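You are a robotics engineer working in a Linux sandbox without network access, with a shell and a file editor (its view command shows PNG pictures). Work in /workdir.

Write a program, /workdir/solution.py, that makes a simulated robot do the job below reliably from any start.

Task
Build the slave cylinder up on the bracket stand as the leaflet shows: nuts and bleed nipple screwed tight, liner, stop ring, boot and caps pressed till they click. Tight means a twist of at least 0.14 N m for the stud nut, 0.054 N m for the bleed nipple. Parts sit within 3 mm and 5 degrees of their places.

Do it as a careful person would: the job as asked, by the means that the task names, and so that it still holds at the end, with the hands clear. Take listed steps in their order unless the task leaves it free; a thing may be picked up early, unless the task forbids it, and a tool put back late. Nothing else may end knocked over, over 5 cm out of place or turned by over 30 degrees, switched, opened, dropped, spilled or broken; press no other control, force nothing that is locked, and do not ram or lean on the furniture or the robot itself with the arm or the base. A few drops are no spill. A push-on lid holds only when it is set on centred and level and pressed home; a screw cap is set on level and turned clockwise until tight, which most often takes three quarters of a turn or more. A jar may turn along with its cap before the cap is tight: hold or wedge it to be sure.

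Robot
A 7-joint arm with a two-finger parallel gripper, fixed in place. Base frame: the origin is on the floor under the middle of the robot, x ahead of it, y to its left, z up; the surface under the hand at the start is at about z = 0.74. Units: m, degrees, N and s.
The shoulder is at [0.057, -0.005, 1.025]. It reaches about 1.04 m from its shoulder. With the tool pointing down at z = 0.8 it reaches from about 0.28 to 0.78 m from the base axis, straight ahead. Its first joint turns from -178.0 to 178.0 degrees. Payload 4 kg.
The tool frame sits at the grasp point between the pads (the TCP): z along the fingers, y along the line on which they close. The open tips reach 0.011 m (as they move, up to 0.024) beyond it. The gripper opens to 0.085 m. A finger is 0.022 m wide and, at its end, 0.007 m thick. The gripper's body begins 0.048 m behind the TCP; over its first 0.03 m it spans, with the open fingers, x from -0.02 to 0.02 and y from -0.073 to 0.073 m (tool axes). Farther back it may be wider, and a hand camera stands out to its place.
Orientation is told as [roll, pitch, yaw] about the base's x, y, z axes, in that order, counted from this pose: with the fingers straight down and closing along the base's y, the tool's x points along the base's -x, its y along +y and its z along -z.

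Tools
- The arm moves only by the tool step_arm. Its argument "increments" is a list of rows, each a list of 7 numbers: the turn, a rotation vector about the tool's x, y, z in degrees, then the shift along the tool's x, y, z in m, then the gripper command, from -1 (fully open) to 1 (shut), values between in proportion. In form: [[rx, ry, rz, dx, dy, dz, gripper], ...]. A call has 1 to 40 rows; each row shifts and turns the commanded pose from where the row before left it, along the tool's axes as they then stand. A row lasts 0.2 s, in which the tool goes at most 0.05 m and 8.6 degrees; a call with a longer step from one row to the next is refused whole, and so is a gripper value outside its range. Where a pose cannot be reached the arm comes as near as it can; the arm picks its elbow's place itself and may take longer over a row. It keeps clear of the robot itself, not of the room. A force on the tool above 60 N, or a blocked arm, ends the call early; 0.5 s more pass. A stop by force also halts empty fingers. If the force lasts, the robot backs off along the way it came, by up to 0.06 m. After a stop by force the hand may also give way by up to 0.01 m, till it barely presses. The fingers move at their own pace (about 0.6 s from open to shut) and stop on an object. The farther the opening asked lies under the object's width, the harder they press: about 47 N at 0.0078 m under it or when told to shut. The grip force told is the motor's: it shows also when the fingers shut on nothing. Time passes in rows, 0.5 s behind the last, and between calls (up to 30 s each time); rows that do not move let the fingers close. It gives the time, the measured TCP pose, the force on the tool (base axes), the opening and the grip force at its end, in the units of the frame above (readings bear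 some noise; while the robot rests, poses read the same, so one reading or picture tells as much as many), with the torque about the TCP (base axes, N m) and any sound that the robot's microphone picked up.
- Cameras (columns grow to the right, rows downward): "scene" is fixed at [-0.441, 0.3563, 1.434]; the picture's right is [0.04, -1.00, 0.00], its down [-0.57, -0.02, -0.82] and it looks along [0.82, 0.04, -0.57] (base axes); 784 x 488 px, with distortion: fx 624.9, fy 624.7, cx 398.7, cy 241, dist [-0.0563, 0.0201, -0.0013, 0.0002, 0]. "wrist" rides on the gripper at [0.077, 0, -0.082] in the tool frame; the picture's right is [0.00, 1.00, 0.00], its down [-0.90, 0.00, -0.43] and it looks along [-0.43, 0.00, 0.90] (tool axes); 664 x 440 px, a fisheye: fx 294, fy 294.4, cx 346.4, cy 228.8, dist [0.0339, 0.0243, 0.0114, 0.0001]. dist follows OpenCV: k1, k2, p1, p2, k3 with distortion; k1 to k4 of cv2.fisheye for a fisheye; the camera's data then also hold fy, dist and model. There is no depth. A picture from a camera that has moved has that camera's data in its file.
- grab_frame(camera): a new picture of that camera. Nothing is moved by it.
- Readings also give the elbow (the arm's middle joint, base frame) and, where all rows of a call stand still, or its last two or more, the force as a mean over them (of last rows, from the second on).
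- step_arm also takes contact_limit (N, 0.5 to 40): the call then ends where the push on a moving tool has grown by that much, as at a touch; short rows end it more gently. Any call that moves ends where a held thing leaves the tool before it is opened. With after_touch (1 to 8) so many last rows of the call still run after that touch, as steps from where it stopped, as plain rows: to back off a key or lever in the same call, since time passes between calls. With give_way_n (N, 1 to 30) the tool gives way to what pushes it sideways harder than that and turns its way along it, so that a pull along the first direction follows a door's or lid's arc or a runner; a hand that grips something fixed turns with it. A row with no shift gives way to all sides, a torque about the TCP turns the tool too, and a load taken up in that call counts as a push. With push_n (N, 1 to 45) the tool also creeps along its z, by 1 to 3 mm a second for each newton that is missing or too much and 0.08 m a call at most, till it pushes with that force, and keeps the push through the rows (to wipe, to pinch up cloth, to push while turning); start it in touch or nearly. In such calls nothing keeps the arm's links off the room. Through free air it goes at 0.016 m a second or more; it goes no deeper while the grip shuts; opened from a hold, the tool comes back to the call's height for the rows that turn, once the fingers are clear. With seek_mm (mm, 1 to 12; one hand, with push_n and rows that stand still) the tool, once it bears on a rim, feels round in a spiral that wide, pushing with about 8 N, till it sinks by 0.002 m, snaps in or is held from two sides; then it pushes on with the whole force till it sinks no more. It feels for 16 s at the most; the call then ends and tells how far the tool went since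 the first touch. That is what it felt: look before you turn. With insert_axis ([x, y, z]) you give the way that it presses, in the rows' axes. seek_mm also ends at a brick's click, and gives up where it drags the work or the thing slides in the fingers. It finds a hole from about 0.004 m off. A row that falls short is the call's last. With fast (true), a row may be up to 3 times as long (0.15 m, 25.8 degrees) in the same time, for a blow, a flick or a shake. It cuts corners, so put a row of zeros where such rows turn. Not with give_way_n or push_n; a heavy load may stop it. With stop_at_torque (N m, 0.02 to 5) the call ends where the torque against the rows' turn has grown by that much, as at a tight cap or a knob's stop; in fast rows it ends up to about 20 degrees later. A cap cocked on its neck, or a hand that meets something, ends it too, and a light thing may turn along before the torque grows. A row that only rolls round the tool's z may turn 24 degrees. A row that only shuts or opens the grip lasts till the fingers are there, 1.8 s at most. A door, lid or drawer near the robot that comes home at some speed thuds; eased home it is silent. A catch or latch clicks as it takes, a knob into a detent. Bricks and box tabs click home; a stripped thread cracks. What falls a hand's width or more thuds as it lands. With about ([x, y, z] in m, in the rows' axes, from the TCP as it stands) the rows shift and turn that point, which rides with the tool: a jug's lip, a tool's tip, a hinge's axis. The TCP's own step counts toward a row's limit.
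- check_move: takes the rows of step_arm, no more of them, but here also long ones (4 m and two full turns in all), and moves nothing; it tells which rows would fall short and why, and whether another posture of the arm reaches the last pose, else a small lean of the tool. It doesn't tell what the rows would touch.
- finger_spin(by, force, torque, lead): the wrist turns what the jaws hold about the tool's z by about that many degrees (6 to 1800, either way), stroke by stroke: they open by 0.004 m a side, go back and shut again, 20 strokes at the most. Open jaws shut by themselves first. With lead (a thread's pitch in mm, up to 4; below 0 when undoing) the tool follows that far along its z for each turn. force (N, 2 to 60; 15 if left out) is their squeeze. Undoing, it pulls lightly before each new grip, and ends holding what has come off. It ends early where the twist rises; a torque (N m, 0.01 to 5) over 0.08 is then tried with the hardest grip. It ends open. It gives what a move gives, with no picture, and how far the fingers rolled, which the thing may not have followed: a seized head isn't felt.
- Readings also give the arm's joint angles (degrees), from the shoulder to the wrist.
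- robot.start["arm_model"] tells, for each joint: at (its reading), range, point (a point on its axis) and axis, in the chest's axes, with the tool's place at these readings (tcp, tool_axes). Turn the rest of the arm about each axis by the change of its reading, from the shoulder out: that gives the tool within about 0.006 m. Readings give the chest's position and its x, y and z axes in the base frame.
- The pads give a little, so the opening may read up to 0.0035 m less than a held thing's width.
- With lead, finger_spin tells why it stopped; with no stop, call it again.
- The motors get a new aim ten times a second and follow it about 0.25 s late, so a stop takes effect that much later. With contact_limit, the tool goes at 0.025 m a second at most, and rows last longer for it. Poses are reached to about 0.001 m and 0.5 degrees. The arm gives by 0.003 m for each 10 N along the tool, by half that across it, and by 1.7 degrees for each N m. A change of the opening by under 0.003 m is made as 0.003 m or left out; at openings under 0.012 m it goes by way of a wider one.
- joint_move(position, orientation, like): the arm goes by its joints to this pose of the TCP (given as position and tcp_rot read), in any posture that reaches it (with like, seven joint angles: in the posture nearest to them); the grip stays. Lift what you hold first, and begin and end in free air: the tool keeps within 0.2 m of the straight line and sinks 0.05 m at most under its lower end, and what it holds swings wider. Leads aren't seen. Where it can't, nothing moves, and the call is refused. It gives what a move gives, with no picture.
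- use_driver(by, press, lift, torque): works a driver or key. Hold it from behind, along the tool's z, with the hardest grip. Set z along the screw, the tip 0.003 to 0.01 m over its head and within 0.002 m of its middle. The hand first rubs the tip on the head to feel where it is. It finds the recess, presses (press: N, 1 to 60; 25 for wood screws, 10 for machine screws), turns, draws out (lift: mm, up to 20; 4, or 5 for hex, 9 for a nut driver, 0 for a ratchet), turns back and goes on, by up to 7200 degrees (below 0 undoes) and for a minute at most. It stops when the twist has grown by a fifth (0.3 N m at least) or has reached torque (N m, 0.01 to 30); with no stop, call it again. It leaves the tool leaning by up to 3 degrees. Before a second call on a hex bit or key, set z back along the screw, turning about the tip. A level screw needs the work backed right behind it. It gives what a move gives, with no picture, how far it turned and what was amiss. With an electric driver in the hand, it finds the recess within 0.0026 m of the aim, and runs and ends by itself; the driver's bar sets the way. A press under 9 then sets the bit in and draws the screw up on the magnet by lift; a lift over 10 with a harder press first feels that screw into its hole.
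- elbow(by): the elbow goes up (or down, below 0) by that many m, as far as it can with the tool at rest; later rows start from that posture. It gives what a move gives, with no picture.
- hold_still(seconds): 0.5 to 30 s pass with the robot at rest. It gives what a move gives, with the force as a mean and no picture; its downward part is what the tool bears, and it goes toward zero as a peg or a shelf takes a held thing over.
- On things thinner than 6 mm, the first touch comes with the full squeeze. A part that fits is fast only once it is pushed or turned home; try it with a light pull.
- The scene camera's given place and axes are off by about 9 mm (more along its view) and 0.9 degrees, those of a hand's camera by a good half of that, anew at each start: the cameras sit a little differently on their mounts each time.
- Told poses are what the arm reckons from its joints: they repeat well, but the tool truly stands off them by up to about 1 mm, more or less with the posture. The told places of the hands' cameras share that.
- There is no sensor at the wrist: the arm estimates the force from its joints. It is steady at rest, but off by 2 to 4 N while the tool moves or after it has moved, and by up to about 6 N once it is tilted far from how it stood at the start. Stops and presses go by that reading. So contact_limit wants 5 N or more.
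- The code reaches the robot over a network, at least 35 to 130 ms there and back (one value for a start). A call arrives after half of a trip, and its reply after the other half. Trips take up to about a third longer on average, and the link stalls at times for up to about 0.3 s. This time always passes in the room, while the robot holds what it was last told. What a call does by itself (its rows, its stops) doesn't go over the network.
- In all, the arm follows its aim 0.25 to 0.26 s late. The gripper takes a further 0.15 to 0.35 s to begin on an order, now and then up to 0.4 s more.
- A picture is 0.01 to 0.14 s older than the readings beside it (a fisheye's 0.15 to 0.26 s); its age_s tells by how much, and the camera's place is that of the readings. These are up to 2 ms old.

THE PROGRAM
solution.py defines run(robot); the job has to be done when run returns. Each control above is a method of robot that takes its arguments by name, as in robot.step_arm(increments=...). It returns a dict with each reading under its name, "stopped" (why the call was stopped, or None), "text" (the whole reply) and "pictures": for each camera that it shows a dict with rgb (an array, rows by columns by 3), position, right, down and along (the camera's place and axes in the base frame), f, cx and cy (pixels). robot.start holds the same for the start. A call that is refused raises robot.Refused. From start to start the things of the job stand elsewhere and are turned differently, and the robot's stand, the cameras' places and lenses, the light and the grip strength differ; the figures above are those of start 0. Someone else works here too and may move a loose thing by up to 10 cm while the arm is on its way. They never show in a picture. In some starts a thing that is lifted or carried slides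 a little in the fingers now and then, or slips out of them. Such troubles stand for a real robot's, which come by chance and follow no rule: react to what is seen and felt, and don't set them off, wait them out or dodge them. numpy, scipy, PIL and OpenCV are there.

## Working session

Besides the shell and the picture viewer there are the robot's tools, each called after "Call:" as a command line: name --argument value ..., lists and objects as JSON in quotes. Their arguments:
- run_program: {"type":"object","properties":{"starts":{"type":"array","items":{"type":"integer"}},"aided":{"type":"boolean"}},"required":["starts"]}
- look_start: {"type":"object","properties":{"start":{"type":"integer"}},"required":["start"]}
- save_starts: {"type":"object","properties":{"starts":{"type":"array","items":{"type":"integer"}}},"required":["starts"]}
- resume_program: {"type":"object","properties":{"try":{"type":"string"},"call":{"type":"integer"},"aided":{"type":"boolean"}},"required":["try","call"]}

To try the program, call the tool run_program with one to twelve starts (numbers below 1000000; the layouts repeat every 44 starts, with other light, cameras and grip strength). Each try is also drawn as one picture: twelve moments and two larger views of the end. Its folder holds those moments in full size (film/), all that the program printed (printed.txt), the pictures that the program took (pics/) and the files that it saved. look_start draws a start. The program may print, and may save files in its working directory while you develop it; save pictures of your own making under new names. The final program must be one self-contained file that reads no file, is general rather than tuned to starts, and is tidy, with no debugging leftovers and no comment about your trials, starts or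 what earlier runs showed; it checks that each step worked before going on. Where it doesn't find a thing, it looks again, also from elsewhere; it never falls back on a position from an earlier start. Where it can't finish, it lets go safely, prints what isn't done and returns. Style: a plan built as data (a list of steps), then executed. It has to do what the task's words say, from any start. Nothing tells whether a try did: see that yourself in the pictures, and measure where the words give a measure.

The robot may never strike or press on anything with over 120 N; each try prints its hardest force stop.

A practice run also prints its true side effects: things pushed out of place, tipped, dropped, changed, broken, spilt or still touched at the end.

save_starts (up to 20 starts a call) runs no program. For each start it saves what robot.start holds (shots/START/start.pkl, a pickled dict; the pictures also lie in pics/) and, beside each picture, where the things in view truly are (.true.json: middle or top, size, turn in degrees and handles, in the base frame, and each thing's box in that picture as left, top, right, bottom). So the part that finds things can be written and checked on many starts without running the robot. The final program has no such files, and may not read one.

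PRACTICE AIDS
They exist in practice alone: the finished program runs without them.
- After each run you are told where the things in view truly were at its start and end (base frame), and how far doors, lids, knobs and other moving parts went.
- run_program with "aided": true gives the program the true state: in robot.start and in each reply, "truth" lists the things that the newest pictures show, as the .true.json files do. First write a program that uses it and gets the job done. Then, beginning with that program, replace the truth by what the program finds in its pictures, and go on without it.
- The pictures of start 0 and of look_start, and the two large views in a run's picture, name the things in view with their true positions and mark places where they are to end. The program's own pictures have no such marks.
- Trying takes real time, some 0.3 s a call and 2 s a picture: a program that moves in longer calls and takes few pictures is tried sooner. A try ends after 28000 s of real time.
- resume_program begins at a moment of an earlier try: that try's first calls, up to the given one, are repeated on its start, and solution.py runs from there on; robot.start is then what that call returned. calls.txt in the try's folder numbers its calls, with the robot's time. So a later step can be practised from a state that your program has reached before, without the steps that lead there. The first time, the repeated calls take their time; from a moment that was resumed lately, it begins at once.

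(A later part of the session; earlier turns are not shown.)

Call:
run_program --starts '[112,113,114,115,116,117,118,119,120,121,122,123]' --aided false

```text
start 112: the program ran to its end; ended at 1373 s after 565 calls; force stops 0; side effects: none; picture: runs/065_start112/film.png
truly, at the start (base frame, m): flange gasket middle [0.199, 0.699, 0.761], turned -45.0 degrees; cylinder barrel middle [0.205, 0.535, 0.793], turned -45.0 degrees; thick washer middle [0.12, 0.636, 0.761], turned -45.0 degrees; thick washer middle [0.156, 0.601, 0.761], turned -45.0 degrees; return spring middle [0.552, 0.163, 0.769], turned -156.0 degrees; cup seal middle [0.724, 0.219, 0.757], turned -74.0 degrees; cylinder piston middle [0.528, 0.225, 0.765], turned -103.0 degrees; clutch rod middle [0.672, 0.24, 0.789], turned -45.0 degrees; steel liner middle [0.279, 0.612, 0.76], turned -45.0 degrees; stud nut middle [0.081, 0.598, 0.763], turned -45.0 degrees; stud nut middle [0.117, 0.562, 0.763], turned -45.0 degrees; brass stop ring middle [0.625, 0.11, 0.756], turned -137.0 degrees; bleed nipple middle [0.675, 0.194, 0.758], turned 78.0 degrees; red dust cap middle [0.535, 0.065, 0.758], turned -142.0 degrees; rubber boot middle [0.646, 0.283, 0.77], turned 126.0 degrees; blue rod tip middle [0.486, 0.132, 0.76], turned 171.0 degrees
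truly, at the end (base frame, m): flange gasket middle [0.45, 0.395, 0.821], turned -45.0 degrees; cylinder barrel middle [0.451, 0.399, 0.81], turned -45.0 degrees; thick washer middle [0.477, 0.368, 0.83], turned -102.0 degrees; thick washer middle [0.42, 0.424, 0.83], turned -103.0 degrees; clutch rod middle [0.448, 0.398, 0.868], turned 135.0 degrees; steel liner middle [0.369, 0.475, 0.812], turned -113.0 degrees; stud nut middle [0.477, 0.367, 0.834], turned -115.0 degrees; stud nut middle [0.421, 0.424, 0.834], turned 68.0 degrees; bleed nipple middle [0.424, 0.374, 0.845], turned 171.0 degrees; red dust cap middle [0.424, 0.374, 0.856], turned -135.0 degrees; rubber boot middle [0.447, 0.397, 0.862], turned 173.0 degrees; blue rod tip middle [0.448, 0.398, 0.904], turned -164.0 degrees; bracket stand middle [0.408, 0.437, 0.797], turned -45.0 degrees; slave cylinder job board middle [0.364, 0.393, 0.758], turned -45.0 degrees; slave cylinder leaflet middle [0.54, 0.651, 0.873], turned -49.0 degrees; box spanner middle [0.092, 0.502, 0.812], turned -44.0 degrees
Mishap: a move was stopped: stopped in row 1: the held thing left the tool; the commanded pose is now the measured one.
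The slave cylinder is built.

start 113: the program ran to its end; ended at 1189 s after 489 calls; force stops 0; side effects: none; picture: runs/065_start113/film.png
truly, at the start (base frame, m): flange gasket middle [0.27, 0.628, 0.761], turned -45.0 degrees; cylinder barrel middle [0.276, 0.464, 0.793], turned -45.0 degrees; thick washer middle [0.191, 0.566, 0.761], turned -45.0 degrees; thick washer middle [0.226, 0.53, 0.761], turned -45.0 degrees; return spring middle [0.546, 0.078, 0.769], turned 6.0 degrees; cup seal middle [0.622, 0.175, 0.757], turned 138.0 degrees; cylinder piston middle [0.77, 0.258, 0.752], turned 131.0 degrees; clutch rod middle [0.742, 0.17, 0.789], turned -45.0 degrees; steel liner middle [0.35, 0.541, 0.76], turned -45.0 degrees; stud nut middle [0.152, 0.527, 0.763], turned -45.0 degrees; stud nut middle [0.187, 0.491, 0.763], turned -45.0 degrees; brass stop ring middle [0.708, 0.032, 0.756], turned 46.0 degrees; bleed nipple middle [0.644, 0.127, 0.758], turned 108.0 degrees; red dust cap middle [0.687, 0.276, 0.758], turned -136.0 degrees; rubber boot middle [0.626, 0.017, 0.77], turned 98.0 degrees; blue rod tip middle [0.757, 0.146, 0.76], turned 40.0 degrees
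truly, at the end (base frame, m): flange gasket middle [0.521, 0.325, 0.821], turned -45.0 degrees; cylinder barrel middle [0.522, 0.328, 0.81], turned -46.0 degrees; thick washer middle [0.547, 0.296, 0.83], turned -63.0 degrees; thick washer middle [0.492, 0.353, 0.83], turned -104.0 degrees; cylinder piston middle [0.518, 0.326, 0.843], turned -24.0 degrees; clutch rod middle [0.743, 0.17, 0.789], turned -45.0 degrees; steel liner middle [0.44, 0.405, 0.812], turned -114.0 degrees; stud nut middle [0.548, 0.296, 0.834], turned -118.0 degrees; stud nut middle [0.491, 0.353, 0.834], turned 62.0 degrees; brass stop ring middle [0.708, 0.032, 0.756], turned 46.0 degrees; bleed nipple middle [0.644, 0.127, 0.758], turned 108.0 degrees; red dust cap middle [0.687, 0.277, 0.758], turned -136.0 degrees; rubber boot middle [0.627, 0.017, 0.77], turned 98.0 degrees; blue rod tip middle [0.757, 0.146, 0.76], turned 40.0 degrees; bracket stand middle [0.479, 0.366, 0.797], turned -45.0 degrees; slave cylinder job board middle [0.435, 0.322, 0.758], turned -45.0 degrees
Mishap: the piston sticks in the bore.
Mishap: the piston sticks in the bore.
Mishap: the piston sticks in the bore.
Mishap: the piston sticks in the bore.
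Mishap: the piston sticks in the bore.
Mishap: the piston sticks in the bore.
Mishap: the piston sticks in the bore.
Mishap: the piston sticks in the bore.
Stopped: the piston could not be fitted.
Not fitted: piston, stop ring, bleed nipple, red cap, rod, boot, blue tip

start 114: the program ran to its end; ended at 1237 s after 491 calls; force stops 0; side effects: none; picture: runs/065_start114/film.png
truly, at the start (base frame, m): flange gasket middle [0.535, 0.253, 0.761], turned -90.0 degrees; cylinder barrel middle [0.423, 0.133, 0.793], turned -90.0 degrees; thick washer middle [0.435, 0.265, 0.761], turned -90.0 degrees; thick washer middle [0.435, 0.215, 0.761], turned -90.0 degrees; return spring middle [0.525, -0.505, 0.751], turned 168.0 degrees; cup seal middle [0.586, -0.313, 0.757], turned 101.0 degrees; cylinder piston middle [0.335, -0.429, 0.765], turned 47.0 degrees; clutch rod middle [0.545, -0.405, 0.789], turned -90.0 degrees; steel liner middle [0.56, 0.141, 0.76], turned -175.0 degrees; stud nut middle [0.38, 0.265, 0.763], turned -90.0 degrees; stud nut middle [0.38, 0.215, 0.763], turned -90.0 degrees; brass stop ring middle [0.484, -0.428, 0.756], turned -4.0 degrees; bleed nipple middle [0.417, -0.396, 0.758], turned -115.0 degrees; red dust cap middle [0.339, -0.474, 0.758], turned -150.0 degrees; rubber boot middle [0.471, -0.494, 0.765], turned -73.0 degrees; blue rod tip middle [0.38, -0.466, 0.76], turned 113.0 degrees
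truly, at the end (base frame, m): flange gasket middle [0.497, -0.139, 0.821], turned -90.0 degrees; cylinder barrel middle [0.5, -0.138, 0.81], turned -90.0 degrees; thick washer middle [0.496, -0.177, 0.83], turned -113.0 degrees; clutch rod middle [0.497, -0.136, 0.868], turned -109.0 degrees; steel liner middle [0.497, -0.025, 0.812], turned 159.0 degrees; stud nut middle [0.497, -0.178, 0.834], turned -163.0 degrees; stud nut middle [0.497, -0.098, 0.834], turned -166.0 degrees; bleed nipple middle [0.464, -0.136, 0.845], turned 115.0 degrees; red dust cap middle [0.464, -0.136, 0.856], turned 178.0 degrees; rubber boot middle [0.497, -0.136, 0.862], turned -47.0 degrees; blue rod tip middle [0.497, -0.136, 0.903], turned 88.0 degrees; bracket stand middle [0.497, -0.08, 0.797], turned -90.0 degrees; slave cylinder job board middle [0.435, -0.08, 0.758], turned -90.0 degrees; slave cylinder leaflet middle [0.76, -0.097, 0.873], turned -85.0 degrees; box spanner middle [0.32, 0.19, 0.812], turned -90.0 degrees
The slave cylinder is built.

start 115: the program ran to its end; ended at 546 s after 256 calls; force stops 0; side effects: none; picture: runs/065_start115/film.png
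truly, at the start (base frame, m): flange gasket middle [0.164, 0.734, 0.761], turned -45.0 degrees; cylinder barrel middle [0.17, 0.57, 0.793], turned -45.0 degrees; thick washer middle [0.085, 0.672, 0.761], turned -45.0 degrees; thick washer middle [0.12, 0.636, 0.761], turned -45.0 degrees; return spring middle [0.436, 0.175, 0.769], turned -123.0 degrees; cup seal middle [0.559, 0.095, 0.757], turned 83.0 degrees; cylinder piston middle [0.6, 0.148, 0.765], turned 7.0 degrees; clutch rod middle [0.636, 0.276, 0.789], turned -45.0 degrees; steel liner middle [0.244, 0.647, 0.76], turned -45.0 degrees; stud nut middle [0.046, 0.633, 0.763], turned -45.0 degrees; stud nut middle [0.081, 0.598, 0.763], turned -45.0 degrees; brass stop ring middle [0.513, 0.314, 0.756], turned 121.0 degrees; bleed nipple middle [0.677, 0.292, 0.758], turned 164.0 degrees; red dust cap middle [0.516, 0.246, 0.758], turned 48.0 degrees; rubber boot middle [0.46, 0.106, 0.77], turned 118.0 degrees; blue rod tip middle [0.566, 0.35, 0.76], turned 71.0 degrees
truly, at the end (base frame, m): flange gasket middle [0.414, 0.431, 0.821], turned -45.0 degrees; cylinder barrel middle [0.416, 0.434, 0.81], turned -46.0 degrees; thick washer middle [0.386, 0.459, 0.83], turned -113.0 degrees; return spring middle [0.436, 0.175, 0.769], turned -123.0 degrees; cylinder piston middle [0.6, 0.149, 0.765], turned 7.0 degrees; clutch rod middle [0.636, 0.276, 0.789], turned -45.0 degrees; steel liner middle [0.334, 0.511, 0.812], turned -114.0 degrees; stud nut middle [0.278, 0.554, 0.765], turned 15.0 degrees; stud nut middle [0.081, 0.598, 0.763], turned -45.0 degrees; brass stop ring middle [0.513, 0.314, 0.756], turned 121.0 degrees; bleed nipple middle [0.677, 0.292, 0.758], turned 164.0 degrees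; rubber boot middle [0.46, 0.106, 0.77], turned 118.0 degrees; box spanner middle [0.057, 0.537, 0.812], turned -45.0 degrees; bracket stand middle [0.373, 0.472, 0.797], turned -45.0 degrees; slave cylinder job board middle [0.329, 0.428, 0.758], turned -45.0 degrees; slave cylinder leaflet middle [0.522, 0.688, 0.873], turned -55.0 degrees
Mishap: a move was stopped: the held thing left the tool; the commanded pose is now the measured one.
Mishap: there is no clear way.
Mishap: there is no clear way.
Mishap: there is no clear way.
Mishap: there is no clear way.
Mishap: there is no clear way.
Mishap: there is no clear way.
Mishap: there is no clear way.
Stopped: the nut could not be fitted.
Not fitted: nut, nut, spring, cup seal, piston, stop ring, bleed nipple, red cap, rod, boot, blue tip

start 116: the program ran to its end; ended at 660 s after 322 calls; force stops 0; side effects: none; picture: runs/065_start116/film.png
truly, at the start (base frame, m): flange gasket middle [0.235, 0.663, 0.761], turned -45.0 degrees; cylinder barrel middle [0.241, 0.5, 0.793], turned -45.0 degrees; thick washer middle [0.156, 0.601, 0.761], turned -45.0 degrees; thick washer middle [0.191, 0.566, 0.761], turned -45.0 degrees; return spring middle [0.585, 0.314, 0.769], turned 51.0 degrees; cup seal middle [0.588, 0.019, 0.757], turned 133.0 degrees; cylinder piston middle [0.707, 0.257, 0.765], turned 11.0 degrees; clutch rod middle [0.707, 0.205, 0.789], turned -45.0 degrees; steel liner middle [0.315, 0.576, 0.76], turned -45.0 degrees; stud nut middle [0.117, 0.562, 0.763], turned -45.0 degrees; stud nut middle [0.152, 0.527, 0.763], turned -45.0 degrees; brass stop ring middle [0.608, 0.173, 0.756], turned -79.0 degrees; bleed nipple middle [0.569, 0.139, 0.758], turned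 -89.0 degrees; red dust cap middle [0.513, 0.088, 0.758], turned -77.0 degrees; rubber boot middle [0.68, 0.136, 0.77], turned 2.0 degrees; blue rod tip middle [0.577, 0.253, 0.76], turned 105.0 degrees
truly, at the end (base frame, m): cylinder barrel middle [0.486, 0.362, 0.81], turned -45.0 degrees; thick washer middle [0.512, 0.331, 0.83], turned 31.0 degrees; thick washer middle [0.456, 0.388, 0.83], turned -98.0 degrees; return spring middle [0.585, 0.314, 0.769], turned 51.0 degrees; cup seal middle [0.587, 0.019, 0.757], turned 133.0 degrees; cylinder piston middle [0.707, 0.257, 0.765], turned 11.0 degrees; clutch rod middle [0.707, 0.205, 0.789], turned -45.0 degrees; steel liner middle [0.404, 0.44, 0.812], turned -115.0 degrees; stud nut middle [0.512, 0.331, 0.834], turned -117.0 degrees; stud nut middle [0.193, 0.521, 0.755], turned -29.0 degrees; brass stop ring middle [0.608, 0.172, 0.756], turned -79.0 degrees; bleed nipple middle [0.569, 0.139, 0.758], turned -89.0 degrees; red dust cap middle [0.513, 0.088, 0.758], turned -77.0 degrees; rubber boot middle [0.68, 0.136, 0.77], turned 2.0 degrees; blue rod tip middle [0.577, 0.253, 0.76], turned 105.0 degrees; box spanner middle [0.127, 0.467, 0.812], turned -44.0 degrees
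Mishap: a move was stopped: the held thing left the tool; the commanded pose is now the measured one.
Mishap: there is no clear way.
Mishap: there is no clear way.
Mishap: there is no clear way.
Mishap: there is no clear way.
Mishap: there is no clear way.
Mishap: there is no clear way.
Mishap: there is no clear way.
Stopped: the nut could not be fitted.
Not fitted: nut, spring, cup seal, piston, stop ring, bleed nipple, red cap, rod, boot, blue tip

start 117: the program ran to its end; ended at 1380 s after 509 calls; force stops 0; side effects: none; picture: runs/065_start117/film.png
truly, at the start (base frame, m): flange gasket middle [0.199, 0.769, 0.761], turned -45.0 degrees; cylinder barrel middle [0.205, 0.606, 0.793], turned -45.0 degrees; thick washer middle [0.12, 0.707, 0.761], turned -45.0 degrees; thick washer middle [0.156, 0.672, 0.761], turned -45.0 degrees; return spring middle [0.508, 0.358, 0.769], turned 162.0 degrees; cup seal middle [0.739, 0.308, 0.757], turned -60.0 degrees; cylinder piston middle [0.546, 0.327, 0.765], turned -138.0 degrees; clutch rod middle [0.672, 0.311, 0.789], turned -45.0 degrees; steel liner middle [0.279, 0.682, 0.76], turned -45.0 degrees; stud nut middle [0.081, 0.668, 0.763], turned -45.0 degrees; stud nut middle [0.117, 0.633, 0.763], turned -45.0 degrees; brass stop ring middle [0.571, 0.25, 0.756], turned 94.0 degrees; bleed nipple middle [0.749, 0.253, 0.746], turned 155.0 degrees; red dust cap middle [0.712, 0.33, 0.758], turned 40.0 degrees; rubber boot middle [0.62, 0.133, 0.765], turned 177.0 degrees; blue rod tip middle [0.602, 0.301, 0.76], turned 93.0 degrees
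truly, at the end (base frame, m): flange gasket middle [0.449, 0.467, 0.821], turned -45.0 degrees; cylinder barrel middle [0.453, 0.47, 0.81], turned -45.0 degrees; thick washer middle [0.478, 0.439, 0.83], turned 46.0 degrees; thick washer middle [0.422, 0.495, 0.83], turned -115.0 degrees; clutch rod middle [0.449, 0.469, 0.868], turned -59.0 degrees; steel liner middle [0.37, 0.547, 0.812], turned 55.0 degrees; stud nut middle [0.478, 0.438, 0.834], turned 69.0 degrees; stud nut middle [0.421, 0.495, 0.834], turned 66.0 degrees; bleed nipple middle [0.426, 0.445, 0.845], turned -53.0 degrees; red dust cap middle [0.426, 0.445, 0.856], turned -43.0 degrees; rubber boot middle [0.449, 0.468, 0.862], turned -135.0 degrees; blue rod tip middle [0.449, 0.469, 0.903], turned 112.0 degrees; bracket stand middle [0.408, 0.508, 0.797], turned -45.0 degrees; slave cylinder job board middle [0.364, 0.464, 0.758], turned -45.0 degrees; slave cylinder leaflet middle [0.585, 0.628, 0.873], turned -45.0 degrees; box spanner middle [0.092, 0.573, 0.812], turned -44.0 degrees
The slave cylinder is built.

start 118: the program ran to its end; ended at 1268 s after 517 calls; force stops 0; side effects: none; picture: runs/065_start118/film.png
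truly, at the start (base frame, m): flange gasket middle [0.199, 0.699, 0.761], turned -45.0 degrees; cylinder barrel middle [0.205, 0.535, 0.793], turned -45.0 degrees; thick washer middle [0.12, 0.636, 0.761], turned -45.0 degrees; thick washer middle [0.156, 0.601, 0.761], turned -45.0 degrees; return spring middle [0.597, 0.338, 0.769], turned 162.0 degrees; cup seal middle [0.542, 0.209, 0.757], turned -66.0 degrees; cylinder piston middle [0.581, 0.262, 0.765], turned -92.0 degrees; clutch rod middle [0.672, 0.24, 0.789], turned -45.0 degrees; steel liner middle [0.279, 0.612, 0.76], turned -45.0 degrees; stud nut middle [0.081, 0.598, 0.763], turned -45.0 degrees; stud nut middle [0.117, 0.562, 0.763], turned -45.0 degrees; brass stop ring middle [0.525, 0.047, 0.756], turned -144.0 degrees; bleed nipple middle [0.577, 0.063, 0.758], turned 1.0 degrees; red dust cap middle [0.564, 0.176, 0.758], turned -150.0 degrees; rubber boot middle [0.615, 0.109, 0.77], turned 87.0 degrees; blue rod tip middle [0.733, 0.313, 0.748], turned -42.0 degrees
truly, at the end (base frame, m): flange gasket middle [0.448, 0.395, 0.821], turned -45.0 degrees; cylinder barrel middle [0.451, 0.398, 0.81], turned -46.0 degrees; thick washer middle [0.476, 0.367, 0.83], turned -64.0 degrees; thick washer middle [0.42, 0.423, 0.83], turned -87.0 degrees; clutch rod middle [0.447, 0.397, 0.868], turned 135.0 degrees; steel liner middle [0.369, 0.475, 0.812], turned -115.0 degrees; stud nut middle [0.477, 0.367, 0.834], turned -114.0 degrees; stud nut middle [0.42, 0.423, 0.834], turned 66.0 degrees; bleed nipple middle [0.423, 0.374, 0.845], turned 54.0 degrees; red dust cap middle [0.423, 0.374, 0.856], turned -141.0 degrees; rubber boot middle [0.447, 0.397, 0.862], turned 136.0 degrees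; blue rod tip middle [0.447, 0.397, 0.903], turned 130.0 degrees; bracket stand middle [0.408, 0.436, 0.797], turned -45.0 degrees; slave cylinder job board middle [0.364, 0.392, 0.758], turned -45.0 degrees; slave cylinder leaflet middle [0.528, 0.666, 0.873], turned -47.0 degrees; box spanner middle [0.091, 0.502, 0.812], turned -42.0 degrees
Mishap: a move was stopped: stopped in row 1: the held thing left the tool; the commanded pose is now the measured one.
The slave cylinder is built.

start 119: the program ran to its end; ended at 1255 s after 494 calls; force stops 0; side effects: none; picture: runs/065_start119/film.png
truly, at the start (base frame, m): flange gasket middle [0.306, 0.663, 0.761], turned -45.0 degrees; cylinder barrel middle [0.311, 0.5, 0.793], turned -45.0 degrees; thick washer middle [0.226, 0.601, 0.761], turned -45.0 degrees; thick washer middle [0.262, 0.566, 0.761], turned -45.0 degrees; return spring middle [0.675, 0.342, 0.769], turned 137.0 degrees; cup seal middle [0.679, 0.279, 0.757], turned 95.0 degrees; cylinder piston middle [0.581, 0.035, 0.765], turned -91.0 degrees; clutch rod middle [0.778, 0.205, 0.789], turned -45.0 degrees; steel liner middle [0.385, 0.576, 0.76], turned -45.0 degrees; stud nut middle [0.187, 0.562, 0.763], turned -45.0 degrees; stud nut middle [0.223, 0.527, 0.763], turned -45.0 degrees; brass stop ring middle [0.695, 0.004, 0.752], turned 144.0 degrees; bleed nipple middle [0.681, 0.057, 0.758], turned 134.0 degrees; red dust cap middle [0.66, 0.209, 0.758], turned 20.0 degrees; rubber boot middle [0.688, 0.162, 0.77], turned -13.0 degrees; blue rod tip middle [0.635, 0.003, 0.76], turned 149.0 degrees
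truly, at the end (base frame, m): flange gasket middle [0.556, 0.36, 0.821], turned -45.0 degrees; cylinder barrel middle [0.558, 0.364, 0.81], turned -45.0 degrees; thick washer middle [0.584, 0.332, 0.83], turned -115.0 degrees; thick washer middle [0.527, 0.389, 0.83], turned -110.0 degrees; clutch rod middle [0.554, 0.363, 0.868], turned -105.0 degrees; steel liner middle [0.476, 0.44, 0.812], turned -114.0 degrees; stud nut middle [0.584, 0.332, 0.834], turned -115.0 degrees; stud nut middle [0.527, 0.389, 0.834], turned -118.0 degrees; bleed nipple middle [0.531, 0.339, 0.845], turned 116.0 degrees; red dust cap middle [0.531, 0.339, 0.856], turned 40.0 degrees; rubber boot middle [0.554, 0.362, 0.862], turned 35.0 degrees; blue rod tip middle [0.554, 0.363, 0.903], turned 169.0 degrees; bracket stand middle [0.514, 0.401, 0.797], turned -45.0 degrees; slave cylinder job board middle [0.471, 0.357, 0.758], turned -45.0 degrees; slave cylinder leaflet middle [0.762, 0.496, 0.873], turned -49.0 degrees; box spanner middle [0.198, 0.467, 0.812], turned -45.0 degrees
The slave cylinder is built.

start 120: the program ran to its end; ended at 1337 s after 520 calls; force stops 0; side effects: none; picture: runs/065_start120/film.png
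truly, at the start (base frame, m): flange gasket middle [0.685, 0.303, 0.761], turned -90.0 degrees; cylinder barrel middle [0.573, 0.183, 0.793], turned -90.0 degrees; thick washer middle [0.585, 0.315, 0.761], turned -90.0 degrees; thick washer middle [0.585, 0.265, 0.761], turned -90.0 degrees; return spring middle [0.5, -0.418, 0.769], turned 144.0 degrees; cup seal middle [0.596, -0.338, 0.757], turned -97.0 degrees; cylinder piston middle [0.63, -0.457, 0.752], turned 0.0 degrees; clutch rod middle [0.695, -0.355, 0.789], turned -90.0 degrees; steel liner middle [0.68, 0.185, 0.76], turned -90.0 degrees; stud nut middle [0.53, 0.315, 0.763], turned -90.0 degrees; stud nut middle [0.53, 0.265, 0.763], turned -90.0 degrees; brass stop ring middle [0.715, -0.21, 0.756], turned -62.0 degrees; bleed nipple middle [0.76, -0.077, 0.746], turned 5.0 degrees; red dust cap middle [0.475, -0.369, 0.758], turned -100.0 degrees; rubber boot middle [0.708, -0.406, 0.77], turned 163.0 degrees; blue rod tip middle [0.481, -0.326, 0.76], turned -38.0 degrees
truly, at the end (base frame, m): cylinder barrel middle [0.651, -0.088, 0.81], turned -90.0 degrees; thick washer middle [0.648, -0.128, 0.83], turned -112.0 degrees; clutch rod middle [0.648, -0.086, 0.868], turned -105.0 degrees; steel liner middle [0.647, 0.025, 0.812], turned -114.0 degrees; stud nut middle [0.647, -0.128, 0.834], turned -156.0 degrees; stud nut middle [0.647, -0.048, 0.834], turned -156.0 degrees; bleed nipple middle [0.615, -0.086, 0.845], turned -169.0 degrees; red dust cap middle [0.615, -0.086, 0.856], turned -126.0 degrees; rubber boot middle [0.648, -0.086, 0.862], turned 169.0 degrees; blue rod tip middle [0.648, -0.086, 0.903], turned -62.0 degrees; bracket stand middle [0.647, -0.03, 0.797], turned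 -90.0 degrees; slave cylinder job board middle [0.585, -0.03, 0.758], turned -90.0 degrees; slave cylinder leaflet middle [0.882, -0.083, 0.873], turned -86.0 degrees; box spanner middle [0.47, 0.24, 0.812], turned -90.0 degrees
The slave cylinder is built.

start 121: the program ran to its end; ended at 1264 s after 497 calls; force stops 0; side effects: none; picture: runs/065_start121/film.png
truly, at the start (base frame, m): flange gasket middle [0.535, 0.203, 0.761], turned -90.0 degrees; cylinder barrel middle [0.423, 0.083, 0.793], turned -90.0 degrees; thick washer middle [0.435, 0.215, 0.761], turned -90.0 degrees; thick washer middle [0.435, 0.165, 0.761], turned -90.0 degrees; return spring middle [0.589, -0.426, 0.769], turned -171.0 degrees; cup seal middle [0.332, -0.481, 0.757], turned -54.0 degrees; cylinder piston middle [0.578, -0.332, 0.765], turned 168.0 degrees; clutch rod middle [0.545, -0.455, 0.789], turned -90.0 degrees; steel liner middle [0.309, 0.257, 0.76], turned -10.0 degrees; stud nut middle [0.38, 0.215, 0.763], turned -90.0 degrees; stud nut middle [0.38, 0.165, 0.763], turned -90.0 degrees; brass stop ring middle [0.558, -0.537, 0.752], turned 110.0 degrees; bleed nipple middle [0.577, -0.475, 0.758], turned 70.0 degrees; red dust cap middle [0.423, -0.4, 0.758], turned 141.0 degrees; rubber boot middle [0.483, -0.498, 0.77], turned -40.0 degrees; blue rod tip middle [0.465, -0.284, 0.76], turned 73.0 degrees
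truly, at the end (base frame, m): flange gasket middle [0.496, -0.188, 0.821], turned -90.0 degrees; cylinder barrel middle [0.5, -0.188, 0.81], turned -90.0 degrees; thick washer middle [0.496, -0.228, 0.83], turned -113.0 degrees; thick washer middle [0.496, -0.148, 0.83], turned -107.0 degrees; clutch rod middle [0.497, -0.187, 0.868], turned -102.0 degrees; steel liner middle [0.497, -0.075, 0.812], turned -36.0 degrees; stud nut middle [0.496, -0.228, 0.834], turned -162.0 degrees; stud nut middle [0.497, -0.148, 0.834], turned -162.0 degrees; bleed nipple middle [0.464, -0.186, 0.845], turned 106.0 degrees; red dust cap middle [0.464, -0.186, 0.856], turned 109.0 degrees; rubber boot middle [0.497, -0.187, 0.862], turned -124.0 degrees; blue rod tip middle [0.497, -0.187, 0.903], turned 139.0 degrees; bracket stand middle [0.497, -0.13, 0.797], turned -90.0 degrees; slave cylinder job board middle [0.435, -0.13, 0.758], turned -90.0 degrees; slave cylinder leaflet middle [0.714, -0.053, 0.873], turned -91.0 degrees; box spanner middle [0.32, 0.14, 0.812], turned -90.0 degrees
The slave cylinder is built.

start 122: the program ran to its end; ended at 1400 s after 552 calls; force stops 0; side effects: none; picture: runs/065_start122/film.png
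truly, at the start (base frame, m): flange gasket middle [0.27, 0.699, 0.761], turned -45.0 degrees; cylinder barrel middle [0.276, 0.535, 0.793], turned -45.0 degrees; thick washer middle [0.191, 0.636, 0.761], turned -45.0 degrees; thick washer middle [0.226, 0.601, 0.761], turned -45.0 degrees; return spring middle [0.614, 0.344, 0.769], turned -2.0 degrees; cup seal middle [0.569, 0.067, 0.757], turned -58.0 degrees; cylinder piston middle [0.817, 0.165, 0.752], turned 42.0 degrees; clutch rod middle [0.742, 0.24, 0.789], turned -45.0 degrees; steel liner middle [0.35, 0.612, 0.76], turned -45.0 degrees; stud nut middle [0.152, 0.598, 0.763], turned -45.0 degrees; stud nut middle [0.187, 0.562, 0.763], turned -45.0 degrees; brass stop ring middle [0.7, 0.085, 0.753], turned -108.0 degrees; bleed nipple middle [0.56, 0.158, 0.758], turned 117.0 degrees; red dust cap middle [0.63, 0.053, 0.758], turned 180.0 degrees; rubber boot middle [0.634, 0.241, 0.77], turned -48.0 degrees; blue rod tip middle [0.67, 0.179, 0.76], turned 180.0 degrees
truly, at the end (base frame, m): flange gasket middle [0.52, 0.395, 0.821], turned -45.0 degrees; cylinder barrel middle [0.523, 0.398, 0.81], turned -45.0 degrees; thick washer middle [0.548, 0.367, 0.83], turned -98.0 degrees; thick washer middle [0.491, 0.423, 0.83], turned -105.0 degrees; clutch rod middle [0.519, 0.397, 0.868], turned -110.0 degrees; steel liner middle [0.44, 0.475, 0.812], turned -115.0 degrees; stud nut middle [0.548, 0.367, 0.834], turned -118.0 degrees; stud nut middle [0.492, 0.424, 0.834], turned -119.0 degrees; bleed nipple middle [0.495, 0.373, 0.845], turned 120.0 degrees; red dust cap middle [0.495, 0.373, 0.856], turned -169.0 degrees; rubber boot middle [0.519, 0.397, 0.862], turned 2.0 degrees; blue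 rod tip middle [0.519, 0.397, 0.903], turned -160.0 degrees; bracket stand middle [0.479, 0.436, 0.797], turned -45.0 degrees; slave cylinder job board middle [0.435, 0.392, 0.758], turned -45.0 degrees; slave cylinder leaflet middle [0.645, 0.59, 0.873], turned -46.0 degrees; box spanner middle [0.163, 0.502, 0.812], turned -45.0 degrees
Mishap: there is no clear way.
The slave cylinder is built.

start 123: the program ran to its end; ended at 1498 s after 637 calls; force stops 0; side effects: none; picture: runs/065_start123/film.png
truly, at the start (base frame, m): flange gasket middle [0.164, 0.734, 0.761], turned -45.0 degrees; cylinder barrel middle [0.17, 0.57, 0.793], turned -45.0 degrees; thick washer middle [0.085, 0.672, 0.761], turned -45.0 degrees; thick washer middle [0.12, 0.636, 0.761], turned -45.0 degrees; return spring middle [0.627, 0.385, 0.752], turned 143.0 degrees; cup seal middle [0.622, 0.242, 0.757], turned -19.0 degrees; cylinder piston middle [0.482, 0.265, 0.765], turned -29.0 degrees; clutch rod middle [0.636, 0.276, 0.789], turned -45.0 degrees; steel liner middle [0.244, 0.647, 0.76], turned -45.0 degrees; stud nut middle [0.046, 0.633, 0.763], turned -45.0 degrees; stud nut middle [0.081, 0.598, 0.763], turned -45.0 degrees; brass stop ring middle [0.507, 0.327, 0.756], turned 137.0 degrees; bleed nipple middle [0.636, 0.199, 0.758], turned 142.0 degrees; red dust cap middle [0.594, 0.208, 0.758], turned -139.0 degrees; rubber boot middle [0.478, 0.081, 0.77], turned 75.0 degrees; blue rod tip middle [0.67, 0.268, 0.76], turned 178.0 degrees
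truly, at the end (base frame, m): flange gasket middle [0.412, 0.426, 0.821], turned -41.0 degrees; cylinder barrel middle [0.415, 0.429, 0.81], turned -42.0 degrees; thick washer middle [0.442, 0.399, 0.83], turned -116.0 degrees; thick washer middle [0.383, 0.452, 0.83], turned -99.0 degrees; clutch rod middle [0.411, 0.427, 0.868], turned -12.0 degrees; steel liner middle [0.328, 0.501, 0.812], turned -116.0 degrees; stud nut middle [0.442, 0.399, 0.834], turned -108.0 degrees; stud nut middle [0.382, 0.452, 0.834], turned 73.0 degrees; bleed nipple middle [0.389, 0.403, 0.845], turned 128.0 degrees; red dust cap middle [0.389, 0.403, 0.856], turned -115.0 degrees; rubber boot middle [0.411, 0.427, 0.862], turned 130.0 degrees; blue rod tip middle [0.411, 0.427, 0.903], turned -159.0 degrees; bracket stand middle [0.369, 0.464, 0.797], turned -41.0 degrees; slave cylinder job board middle [0.328, 0.428, 0.758], turned -45.0 degrees; slave cylinder leaflet middle [0.547, 0.643, 0.873], turned -39.0 degrees; box spanner middle [0.056, 0.537, 0.812], turned -45.0 degrees
Mishap: the liner does not click.
The slave cylinder is built.
```

```bash
cd /workdir; cmp solution.py dev/solution_065.py && echo same; ls runs/065_start115 runs/065_start113; ls runs/065_start115/pics | tail -4; for s in 115 116; do echo == $s; tail -42 runs/065_start$s/calls.txt | cut -c1-170; done
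```

```text
same
runs/065_start113:
calls.txt
film
film.png
pics
printed.txt
solution.py

runs/065_start115:
calls.txt
film
film.png
pics
printed.txt
solution.py
198_wrist.json
198_wrist.png
201_wrist.json
201_wrist.png
== 115
173 351.6 s joint_move
174 352.8 s step_arm
175 361.6 s joint_move
176 366.3 s joint_move
177 367.2 s step_arm
178 368.0 s step_arm
179 381.2 s joint_move
180 382.4 s step_arm
181 391.2 s joint_move
182 395.9 s joint_move
183 396.8 s step_arm
184 397.6 s step_arm
185 410.8 s joint_move
186 412.0 s step_arm
187 420.8 s joint_move
188 425.5 s joint_move
189 426.3 s step_arm
190 427.1 s step_arm
191 440.3 s joint_move
192 441.5 s step_arm
193 450.3 s joint_move
194 455.1 s joint_move
195 455.9 s step_arm
196 456.7 s step_arm
197 469.8 s joint_move
198 471.0 s step_arm
199 479.8 s joint_move
200 484.5 s joint_move
201 485.4 s step_arm
202 486.2 s step_arm
203 499.3 s joint_move
204 500.5 s step_arm
205 509.3 s joint_move
206 514.0 s joint_move
207 515.0 s step_arm
208 515.8 s step_arm
209 529.0 s joint_move
210 530.1 s step_arm
211 539.1 s joint_move
212 543.8 s joint_move
213 544.7 s step_arm
214 545.5 s step_arm
== 116
239 567.6 s step_arm
240 568.3 s step_arm
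241 570.4 s joint_move
242 571.5 s joint_move
243 577.8 s joint_move
244 579.0 s step_arm
245 582.8 s joint_move
246 585.0 s joint_move
247 585.8 s step_arm
248 586.6 s step_arm
249 588.6 s joint_move
250 589.8 s joint_move
251 596.1 s joint_move
252 597.2 s step_arm
253 601.0 s joint_move
254 603.2 s joint_move
255 604.0 s step_arm
256 604.8 s step_arm
257 606.8 s joint_move
258 608.0 s joint_move
259 614.3 s joint_move
260 615.5 s step_arm
261 619.3 s joint_move
262 621.5 s joint_move
263 622.3 s step_arm
264 623.0 s step_arm
265 625.0 s joint_move
266 626.2 s joint_move
267 632.5 s joint_move
268 633.7 s step_arm
269 637.5 s joint_move
270 639.7 s joint_move
271 640.5 s step_arm
272 641.3 s step_arm
273 643.3 s joint_move
274 644.5 s joint_move
275 650.8 s joint_move
276 652.0 s step_arm
277 655.8 s joint_move
278 658.0 s joint_move
279 658.8 s step_arm
280 659.5 s step_arm
```

```bash
cd /workdir && cat src/b_arm.py; sed -n 40,102p src/a_geom.py
```

```text
# ---------------------------------------------------------------- arm and hand

SHOULDER = vec(60, 0, 1024.8)
UPPER_ARM, FOREARM, WRIST_TO_TCP = 420.8, 314.3, 309.5
JOINT_LIMITS = vec(172, 122, 172, 141, 172, 114, 172)
FINGERS_DOWN = np.diag([-1., 1, -1])
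WIDE = 85.


def tip_reach(gap):
    """How far the finger tips stand beyond the TCP at this opening."""
    return 57.15 * math.sqrt(1 - (gap / 114.3 - .1028) ** 2) - 33.2


def joint_angles(pose, swivel=0.):
    """The joint angles for a tool pose, the elbow that far from its top place; None out of reach."""
    wrist = pose.t - WRIST_TO_TCP * pose.z - SHOULDER
    span = norm(wrist)
    bend = (span ** 2 - UPPER_ARM ** 2 - FOREARM ** 2) / (2 * UPPER_ARM * FOREARM)
    if not -1 < bend < .95:
        return None
    along = wrist / span
    up = turn(along * swivel) @ unit(Z - along * along[2])
    lift = math.acos((UPPER_ARM ** 2 + span ** 2 - FOREARM ** 2) / (2 * UPPER_ARM * span))
    upper = along * math.cos(lift) + up * math.sin(lift)
    side = 1 if upper[:2] @ along[:2] > 0 else -1
    q = [bearing(side * upper), side * angle(upper, Z)]
    R = turn(Z * q[0]) @ turn(Y * q[1])
    for link in (wrist - UPPER_ARM * upper, pose.z):
        q += [-bearing(link @ R), angle(link @ R, Z)]
        R = R @ turn(-Z * q[-2]) @ turn(Y * q[-1])
    q = vec(*q, -bearing(-pose.x @ R))
    return q if (abs(q) < JOINT_LIMITS).all() else None


def posture(pose):
    """The joint angles for a pose with the elbow as high as the joints allow, or None."""
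    for swivel in (0, 15, -15, 30, -30):
        q = joint_angles(pose, swivel)
        if q is not None:
            return q
    return None


def tool_pose(q):
    """The tool pose at these joint angles."""
    R, t = np.eye(3), SHOULDER
    for roll, bend, length in zip(q[0:6:2] * (1, -1, -1), q[1:6:2], (UPPER_ARM, FOREARM, WRIST_TO_TCP)):
        R = R @ turn(Z * roll) @ turn(Y * bend)
        t = t + length * R[:, 2]
    return Pose(t, R @ turn(Z * (180 - q[6])))


def hand_blocks(gap):
    """The hand at this opening, as convex blocks of 8 corners each, in the tool frame."""
    tip, inner = tip_reach(gap), gap / 2

    def block(front, back):
        return vec(*[(x, y, z) for z, x0, x1, y0, y1 in (front, back) for x in (x0, x1) for y in (y0, y1)])

    finger = [block((tip, -11, 11, inner, inner + 7), (tip - 38, -11, 11, inner, inner + 7)),
              block((tip - 12, -8, 8, inner + 7, inner + 10), (tip - 38, -8, 8, inner + 7, inner + 14)),
              block((tip - 37, -18, 18, inner + 1, inner + 15), (tip - 52, -19, 19, inner - 4, inner + 32)),
              block((tip - 50, -19, 19, inner - 4, inner + 32), (-72, -20, 20, 8, 66 + inner / 6))]
    return finger + [b * (1, -1, 1) for b in finger] + [
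        block((-48, -20, 20, -20, 20), (-78, -20, 20, -40, 40)),
        block((-78, -38, 38, -68, 68), (-140, -42, 42, -45, 45)),
        block((-70, 58, 100, -24, 24), (-125, 30, 115, -24, 24)),
        block((-140, -75, 75, -50, 50), (-360, -55, 55, -55, 55))]


def grip_order(gap):
    return float(np.clip(1 - 2 * gap / WIDE, -1, 1))


class Arm:
    """Moves the robot and keeps its last readings, the pose it was sent to and the opening asked."""

    def __init__(self, robot):
        self.robot, self.clicked = robot, False
        self.read(robot.start)
        self.aim, self.opening = self.pose, self.gap

    def read(self, reply):
        self.reply = reply
        R = Rotation.from_euler('xyz', reply['tcp_rot'], degrees=True).as_matrix() @ FINGERS_DOWN
        self.pose = Pose(vec(*reply['position']) * 1000, R)
        self.joints = vec(*reply['joint angles'])
        self.force = vec(*reply['ft_force'])
        self.gap, self.squeeze = reply['finger_gap'] * 1000, reply['grasp_force']
        self.stopped = reply['stopped'] or ''
        self.clicked |= any(sound in (reply.get('heard') or '') for sound in ('snap', 'click'))

    def rows(self, start, goal, opening, step=48., degrees=8.4):
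        """The rows of a straight move."""
        spin = Rotation.from_matrix(start.R.T @ goal.R).as_rotvec(degrees=True)
        if norm(spin[:2]) < 1e-3 and norm(goal.t - start.t) < 1:
            degrees = 23.9
        count = max(1, math.ceil(max(norm(goal.t - start.t) / step, norm(spin) / degrees)))
        shift = (goal.t - start.t) / count / 1000
        return [[*(spin / count).tolist(), *(shift @ start.R @ turn(spin * k / count)).tolist(), grip_order(opening)]
                for k in range(count)]

    def move(self, *goals, step=48., still=0, **options):
        """Goes through the goals in turn: a pose is a straight move, a number an opening of the jaws."""
        rows, at = [], self.aim
        for goal in goals:
            if isinstance(goal, Pose):
                rows += self.rows(at, goal, self.opening, step)
                at = goal
            else:
                self.opening = goal
                rows += self.rows(at, at, goal)
        rows += self.rows(at, at, self.opening) * still
        for first in range(0, len(rows), 40):
            self.read(self.robot.step_arm(increments=rows[first:first + 40], **options))
            if self.stopped:
                at = self.pose
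                break
        self.aim = at
        return not self.stopped

    def swing(self, goal, joints=None, halvings=2):
        """Goes to a pose by the joints, which also puts the elbow back on top; in halves where the way is refused.
        False if no way is found."""
        joints = posture(goal) if joints is None else joints
        if joints is None or halvings < 0:
            return False
        rpy = roll_pitch_yaw(goal.R @ FINGERS_DOWN)
        try:
            self.read(self.robot.joint_move(position=(goal.t / 1000).tolist(), orientation=rpy, like=joints.tolist()))
        except self.robot.Refused:
            half = (self.joints + joints) / 2
            return self.swing(tool_pose(half), half, halvings - 1) and self.swing(goal, joints, halvings - 1)
        self.aim = self.pose if self.stopped else goal
        if self.stopped:
            raise Trouble(f'a move was stopped: {self.stopped}')
        return True

    def picture(self):
        return self.robot.grab_frame(camera='wrist')['pictures']['wrist']




def angle(a, b):
    return math.degrees(math.acos(np.clip(unit(a) @ unit(b), -1, 1)))


def wrap(degrees, period=360):
    return (degrees + period / 2) % period - period / 2


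def turn(rotvec):
    """The rotation matrix of a rotation vector in degrees."""
    return cv2.Rodrigues(np.radians(np.asarray(rotvec, float)))[0]


def heading(degrees):
    return vec(math.cos(math.radians(degrees)), math.sin(math.radians(degrees)), 0)


def bearing(v):
    return math.degrees(math.atan2(v[1], v[0]))


def roll_pitch_yaw(R):
    yaw = bearing(R[:, 0])
    rest = turn(-Z * yaw) @ R
    return [bearing((rest[1, 1], -rest[1, 2])), bearing((rest[0, 0], -rest[2, 0])), yaw]


def axes(z, x):
    """The rotation with this z axis whose x axis is nearest to x."""
    z = unit(z)
    x = unit(x - z * (x @ z))
    return np.column_stack([x, np.cross(z, x), z])


class Pose:
    """A place t and a rotation R; called on points, it takes them out of its own frame."""

    def __init__(self, t=(0, 0, 0), R=np.eye(3)):
        self.t, self.R = np.array(t, float), R
        self.x, self.y, self.z = R.T

    def __call__(self, points):
        return np.asarray(points, float) @ self.R.T + self.t

    def __mul__(self, other):
        return Pose(self(other.t), self.R @ other.R)

    def __add__(self, shift):
        return Pose(self.t + shift, self.R)

    def local(self, points):
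        return (points - self.t) @ self.R

    def inverse(self):
        return Pose(-self.t @ self.R, self.R.T)

    def nudged(self, step):
        """Shifted by step[:3] and turned about its own origin by step[3:], both in outer axes."""
        return Pose(self.t + step[:3], turn(step[3:]) @ self.R)
```

```bash
cd /workdir && for s in 115 116 113; do echo == $s; ls runs/065_start$s/pics | grep wrist.png | tr '\n' ' ' | sed 's/_wrist.png//g'; echo; done; sed -n 120,172p runs/065_start115/calls.txt | awk '{printf "%s %s %s; ",$1,$2,$4}'; echo; sed -n 60,200p dev/hook.py | cut -c1-260
```

```text
== 115
000 003 007 011 014 018 022 026 030 035 045 055 059 064 074 104 107 111 120 131 134 136 145 152 156 161 170 176 180 182 194 198 201 
== 116
000 004 008 012 015 019 023 027 031 035 045 052 056 061 072 104 108 111 120 130 133 135 144 151 155 160 169 175 179 181 190 224 228 240 243 246 250 253 256 259 263 
== 113
000 003 007 011 014 018 022 026 030 034 044 051 056 061 071 104 108 111 120 129 132 135 144 151 155 160 168 175 178 180 189 222 226 234 267 271 279 291 294 302 314 318 323 337 342 346 355 358 362 
120 237.6 grab_frame; 121 239.1 step_arm; 122 244.5 step_arm; 123 246.0 step_arm; 124 246.8 step_arm; 125 248.8 step_arm; 126 248.9 grab_frame; 127 249.9 step_arm; 128 252.7 joint_move; 129 254.3 step_arm; 130 254.4 grab_frame; 131 255.7 step_arm; 132 260.0 joint_move; 133 262.4 step_arm; 134 262.4 grab_frame; 135 263.3 step_arm; 136 266.3 step_arm; 137 267.7 step_arm; 138 269.0 step_arm; 139 270.1 step_arm; 140 272.9 joint_move; 141 274.1 step_arm; 142 274.1 grab_frame; 143 275.7 step_arm; 144 281.1 step_arm; 145 282.6 step_arm; 146 283.4 step_arm; 147 285.8 step_arm; 148 285.9 grab_frame; 149 289.5 joint_move; 150 290.9 step_arm; 151 291.0 grab_frame; 152 294.1 step_arm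; 153 294.2 grab_frame; 154 295.1 step_arm; 155 298.1 step_arm; 156 299.5 step_arm; 157 300.7 step_arm; 158 301.9 step_arm; 159 307.0 joint_move; 160 308.0 step_arm; 161 308.8 step_arm; 162 317.2 joint_move; 163 319.4 step_arm; 164 319.5 grab_frame; 165 324.8 joint_move; 166 326.2 step_arm; 167 326.2 grab_frame; 168 331.6 joint_move; 169 332.9 step_arm; 170 333.0 grab_frame; 171 334.7 step_arm; 172 340.6 joint_move; 
    g.__name__=name; setattr(Fitter,name,g)
def _near(c,part,p):
    T=[t for t in (getattr(c,'truth',None) or []) if t['name']==_TRUE[part.kind.name]]
    if not T: return None,''
    t=min(T,key=lambda t:norm(vec(*t['centre'])*1000-p)); return vec(*t['centre'])*1000-p,t['tilt']
def _seen(c,r,part,*a):
    s=part.seen
    return '%s %s %s tilt %.0f q %.2f lead %.0f err %s %s'%(r,s.attitude,c.stand.local(s.pose.t),angle(s.pose.z,Z),s.quality,s.lead,*_near(c,part,s.pose.t)) if s else 'none'
def _inhand(c):
    if not c.held: return ''
    exp=c.arm.pose*c.hold.inverse(); d,t=_near(c,c.held,exp.t)
    if d is None: return 'INHAND ?'
    d=d-exp.R@{'gasket':vec(0,0,0),'barrel':vec(2,3,0)}.get(c.held.kind.name,Z*0)
    return 'INHAND %s tilt %s/%.0f%s'%(d@c.arm.pose.R,t,angle(exp.z,Z),' SLID' if norm(d)>2.8 or abs(t-angle(exp.z,Z))>4 else '')
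def _gr(c,g,part,grip,goal):
    return 'skew%d '%grip.skew+'cost %.1f tilt %.0f->%.0f open %.0f drop %.1f'%(g.cost,tilt(part.seen.pose*g.hold),tilt(g.release*g.hold),g.opening,g.release.t[2]-goal.poses[0].t[2]) if g else None
for _n,_i in dict(survey=lambda *a:'',find=_seen,inspect=_seen,grasp_for=_gr,take=None,set_in=None,set_down=None,press=None,screw=None,sink=None,check=lambda *a:'',fit=lambda *a:'',free_hand=None,find_stand=lambda c,*a:c.board.local(c.stand.t),lay_anew=lambda 
    straighten=lambda c,r,p:r,level=None,nudge=None,check_hold=lambda c,*a:_inhand(c),bear_down=None,height_over_seat=lambda c,r,p,s:'dz %d q %.2f true %s %s'%(*r,*_near(c,p,c.seat(p).t)),push=lambda c,r,*a:'%s short %.1f F %s'%(c.arm.clicked,r,c.arm.force),
    work_in=lambda c,r,g,s,*a:'short %.1f of %.1f '%(c.arm.pose.t[2]-g.t[2],s)+_tip(c),lower=lambda c,r,*a:'short %.1f '%r+_tip(c),take_bearings=lambda c,r,p,v:'%s stand %s match %.2f seat %s %s'%(r,c.board.local(c.stand.t),match([v],c.mounted_edges,c.stand),c
    if hasattr(Fitter,_n): _wrap(_n,_i)
SEEN,SUNK=Fitter.check,Fitter.sink
for _s in PLAN: _s.finish=[functools.partial(getattr(Fitter,x.func.__name__),**x.keywords) if hasattr(x,'func') else getattr(Fitter,x.__name__) for x in _s.finish]
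def _part(f,kind): return [p for p in f.parts if p.kind is kind][0]
```

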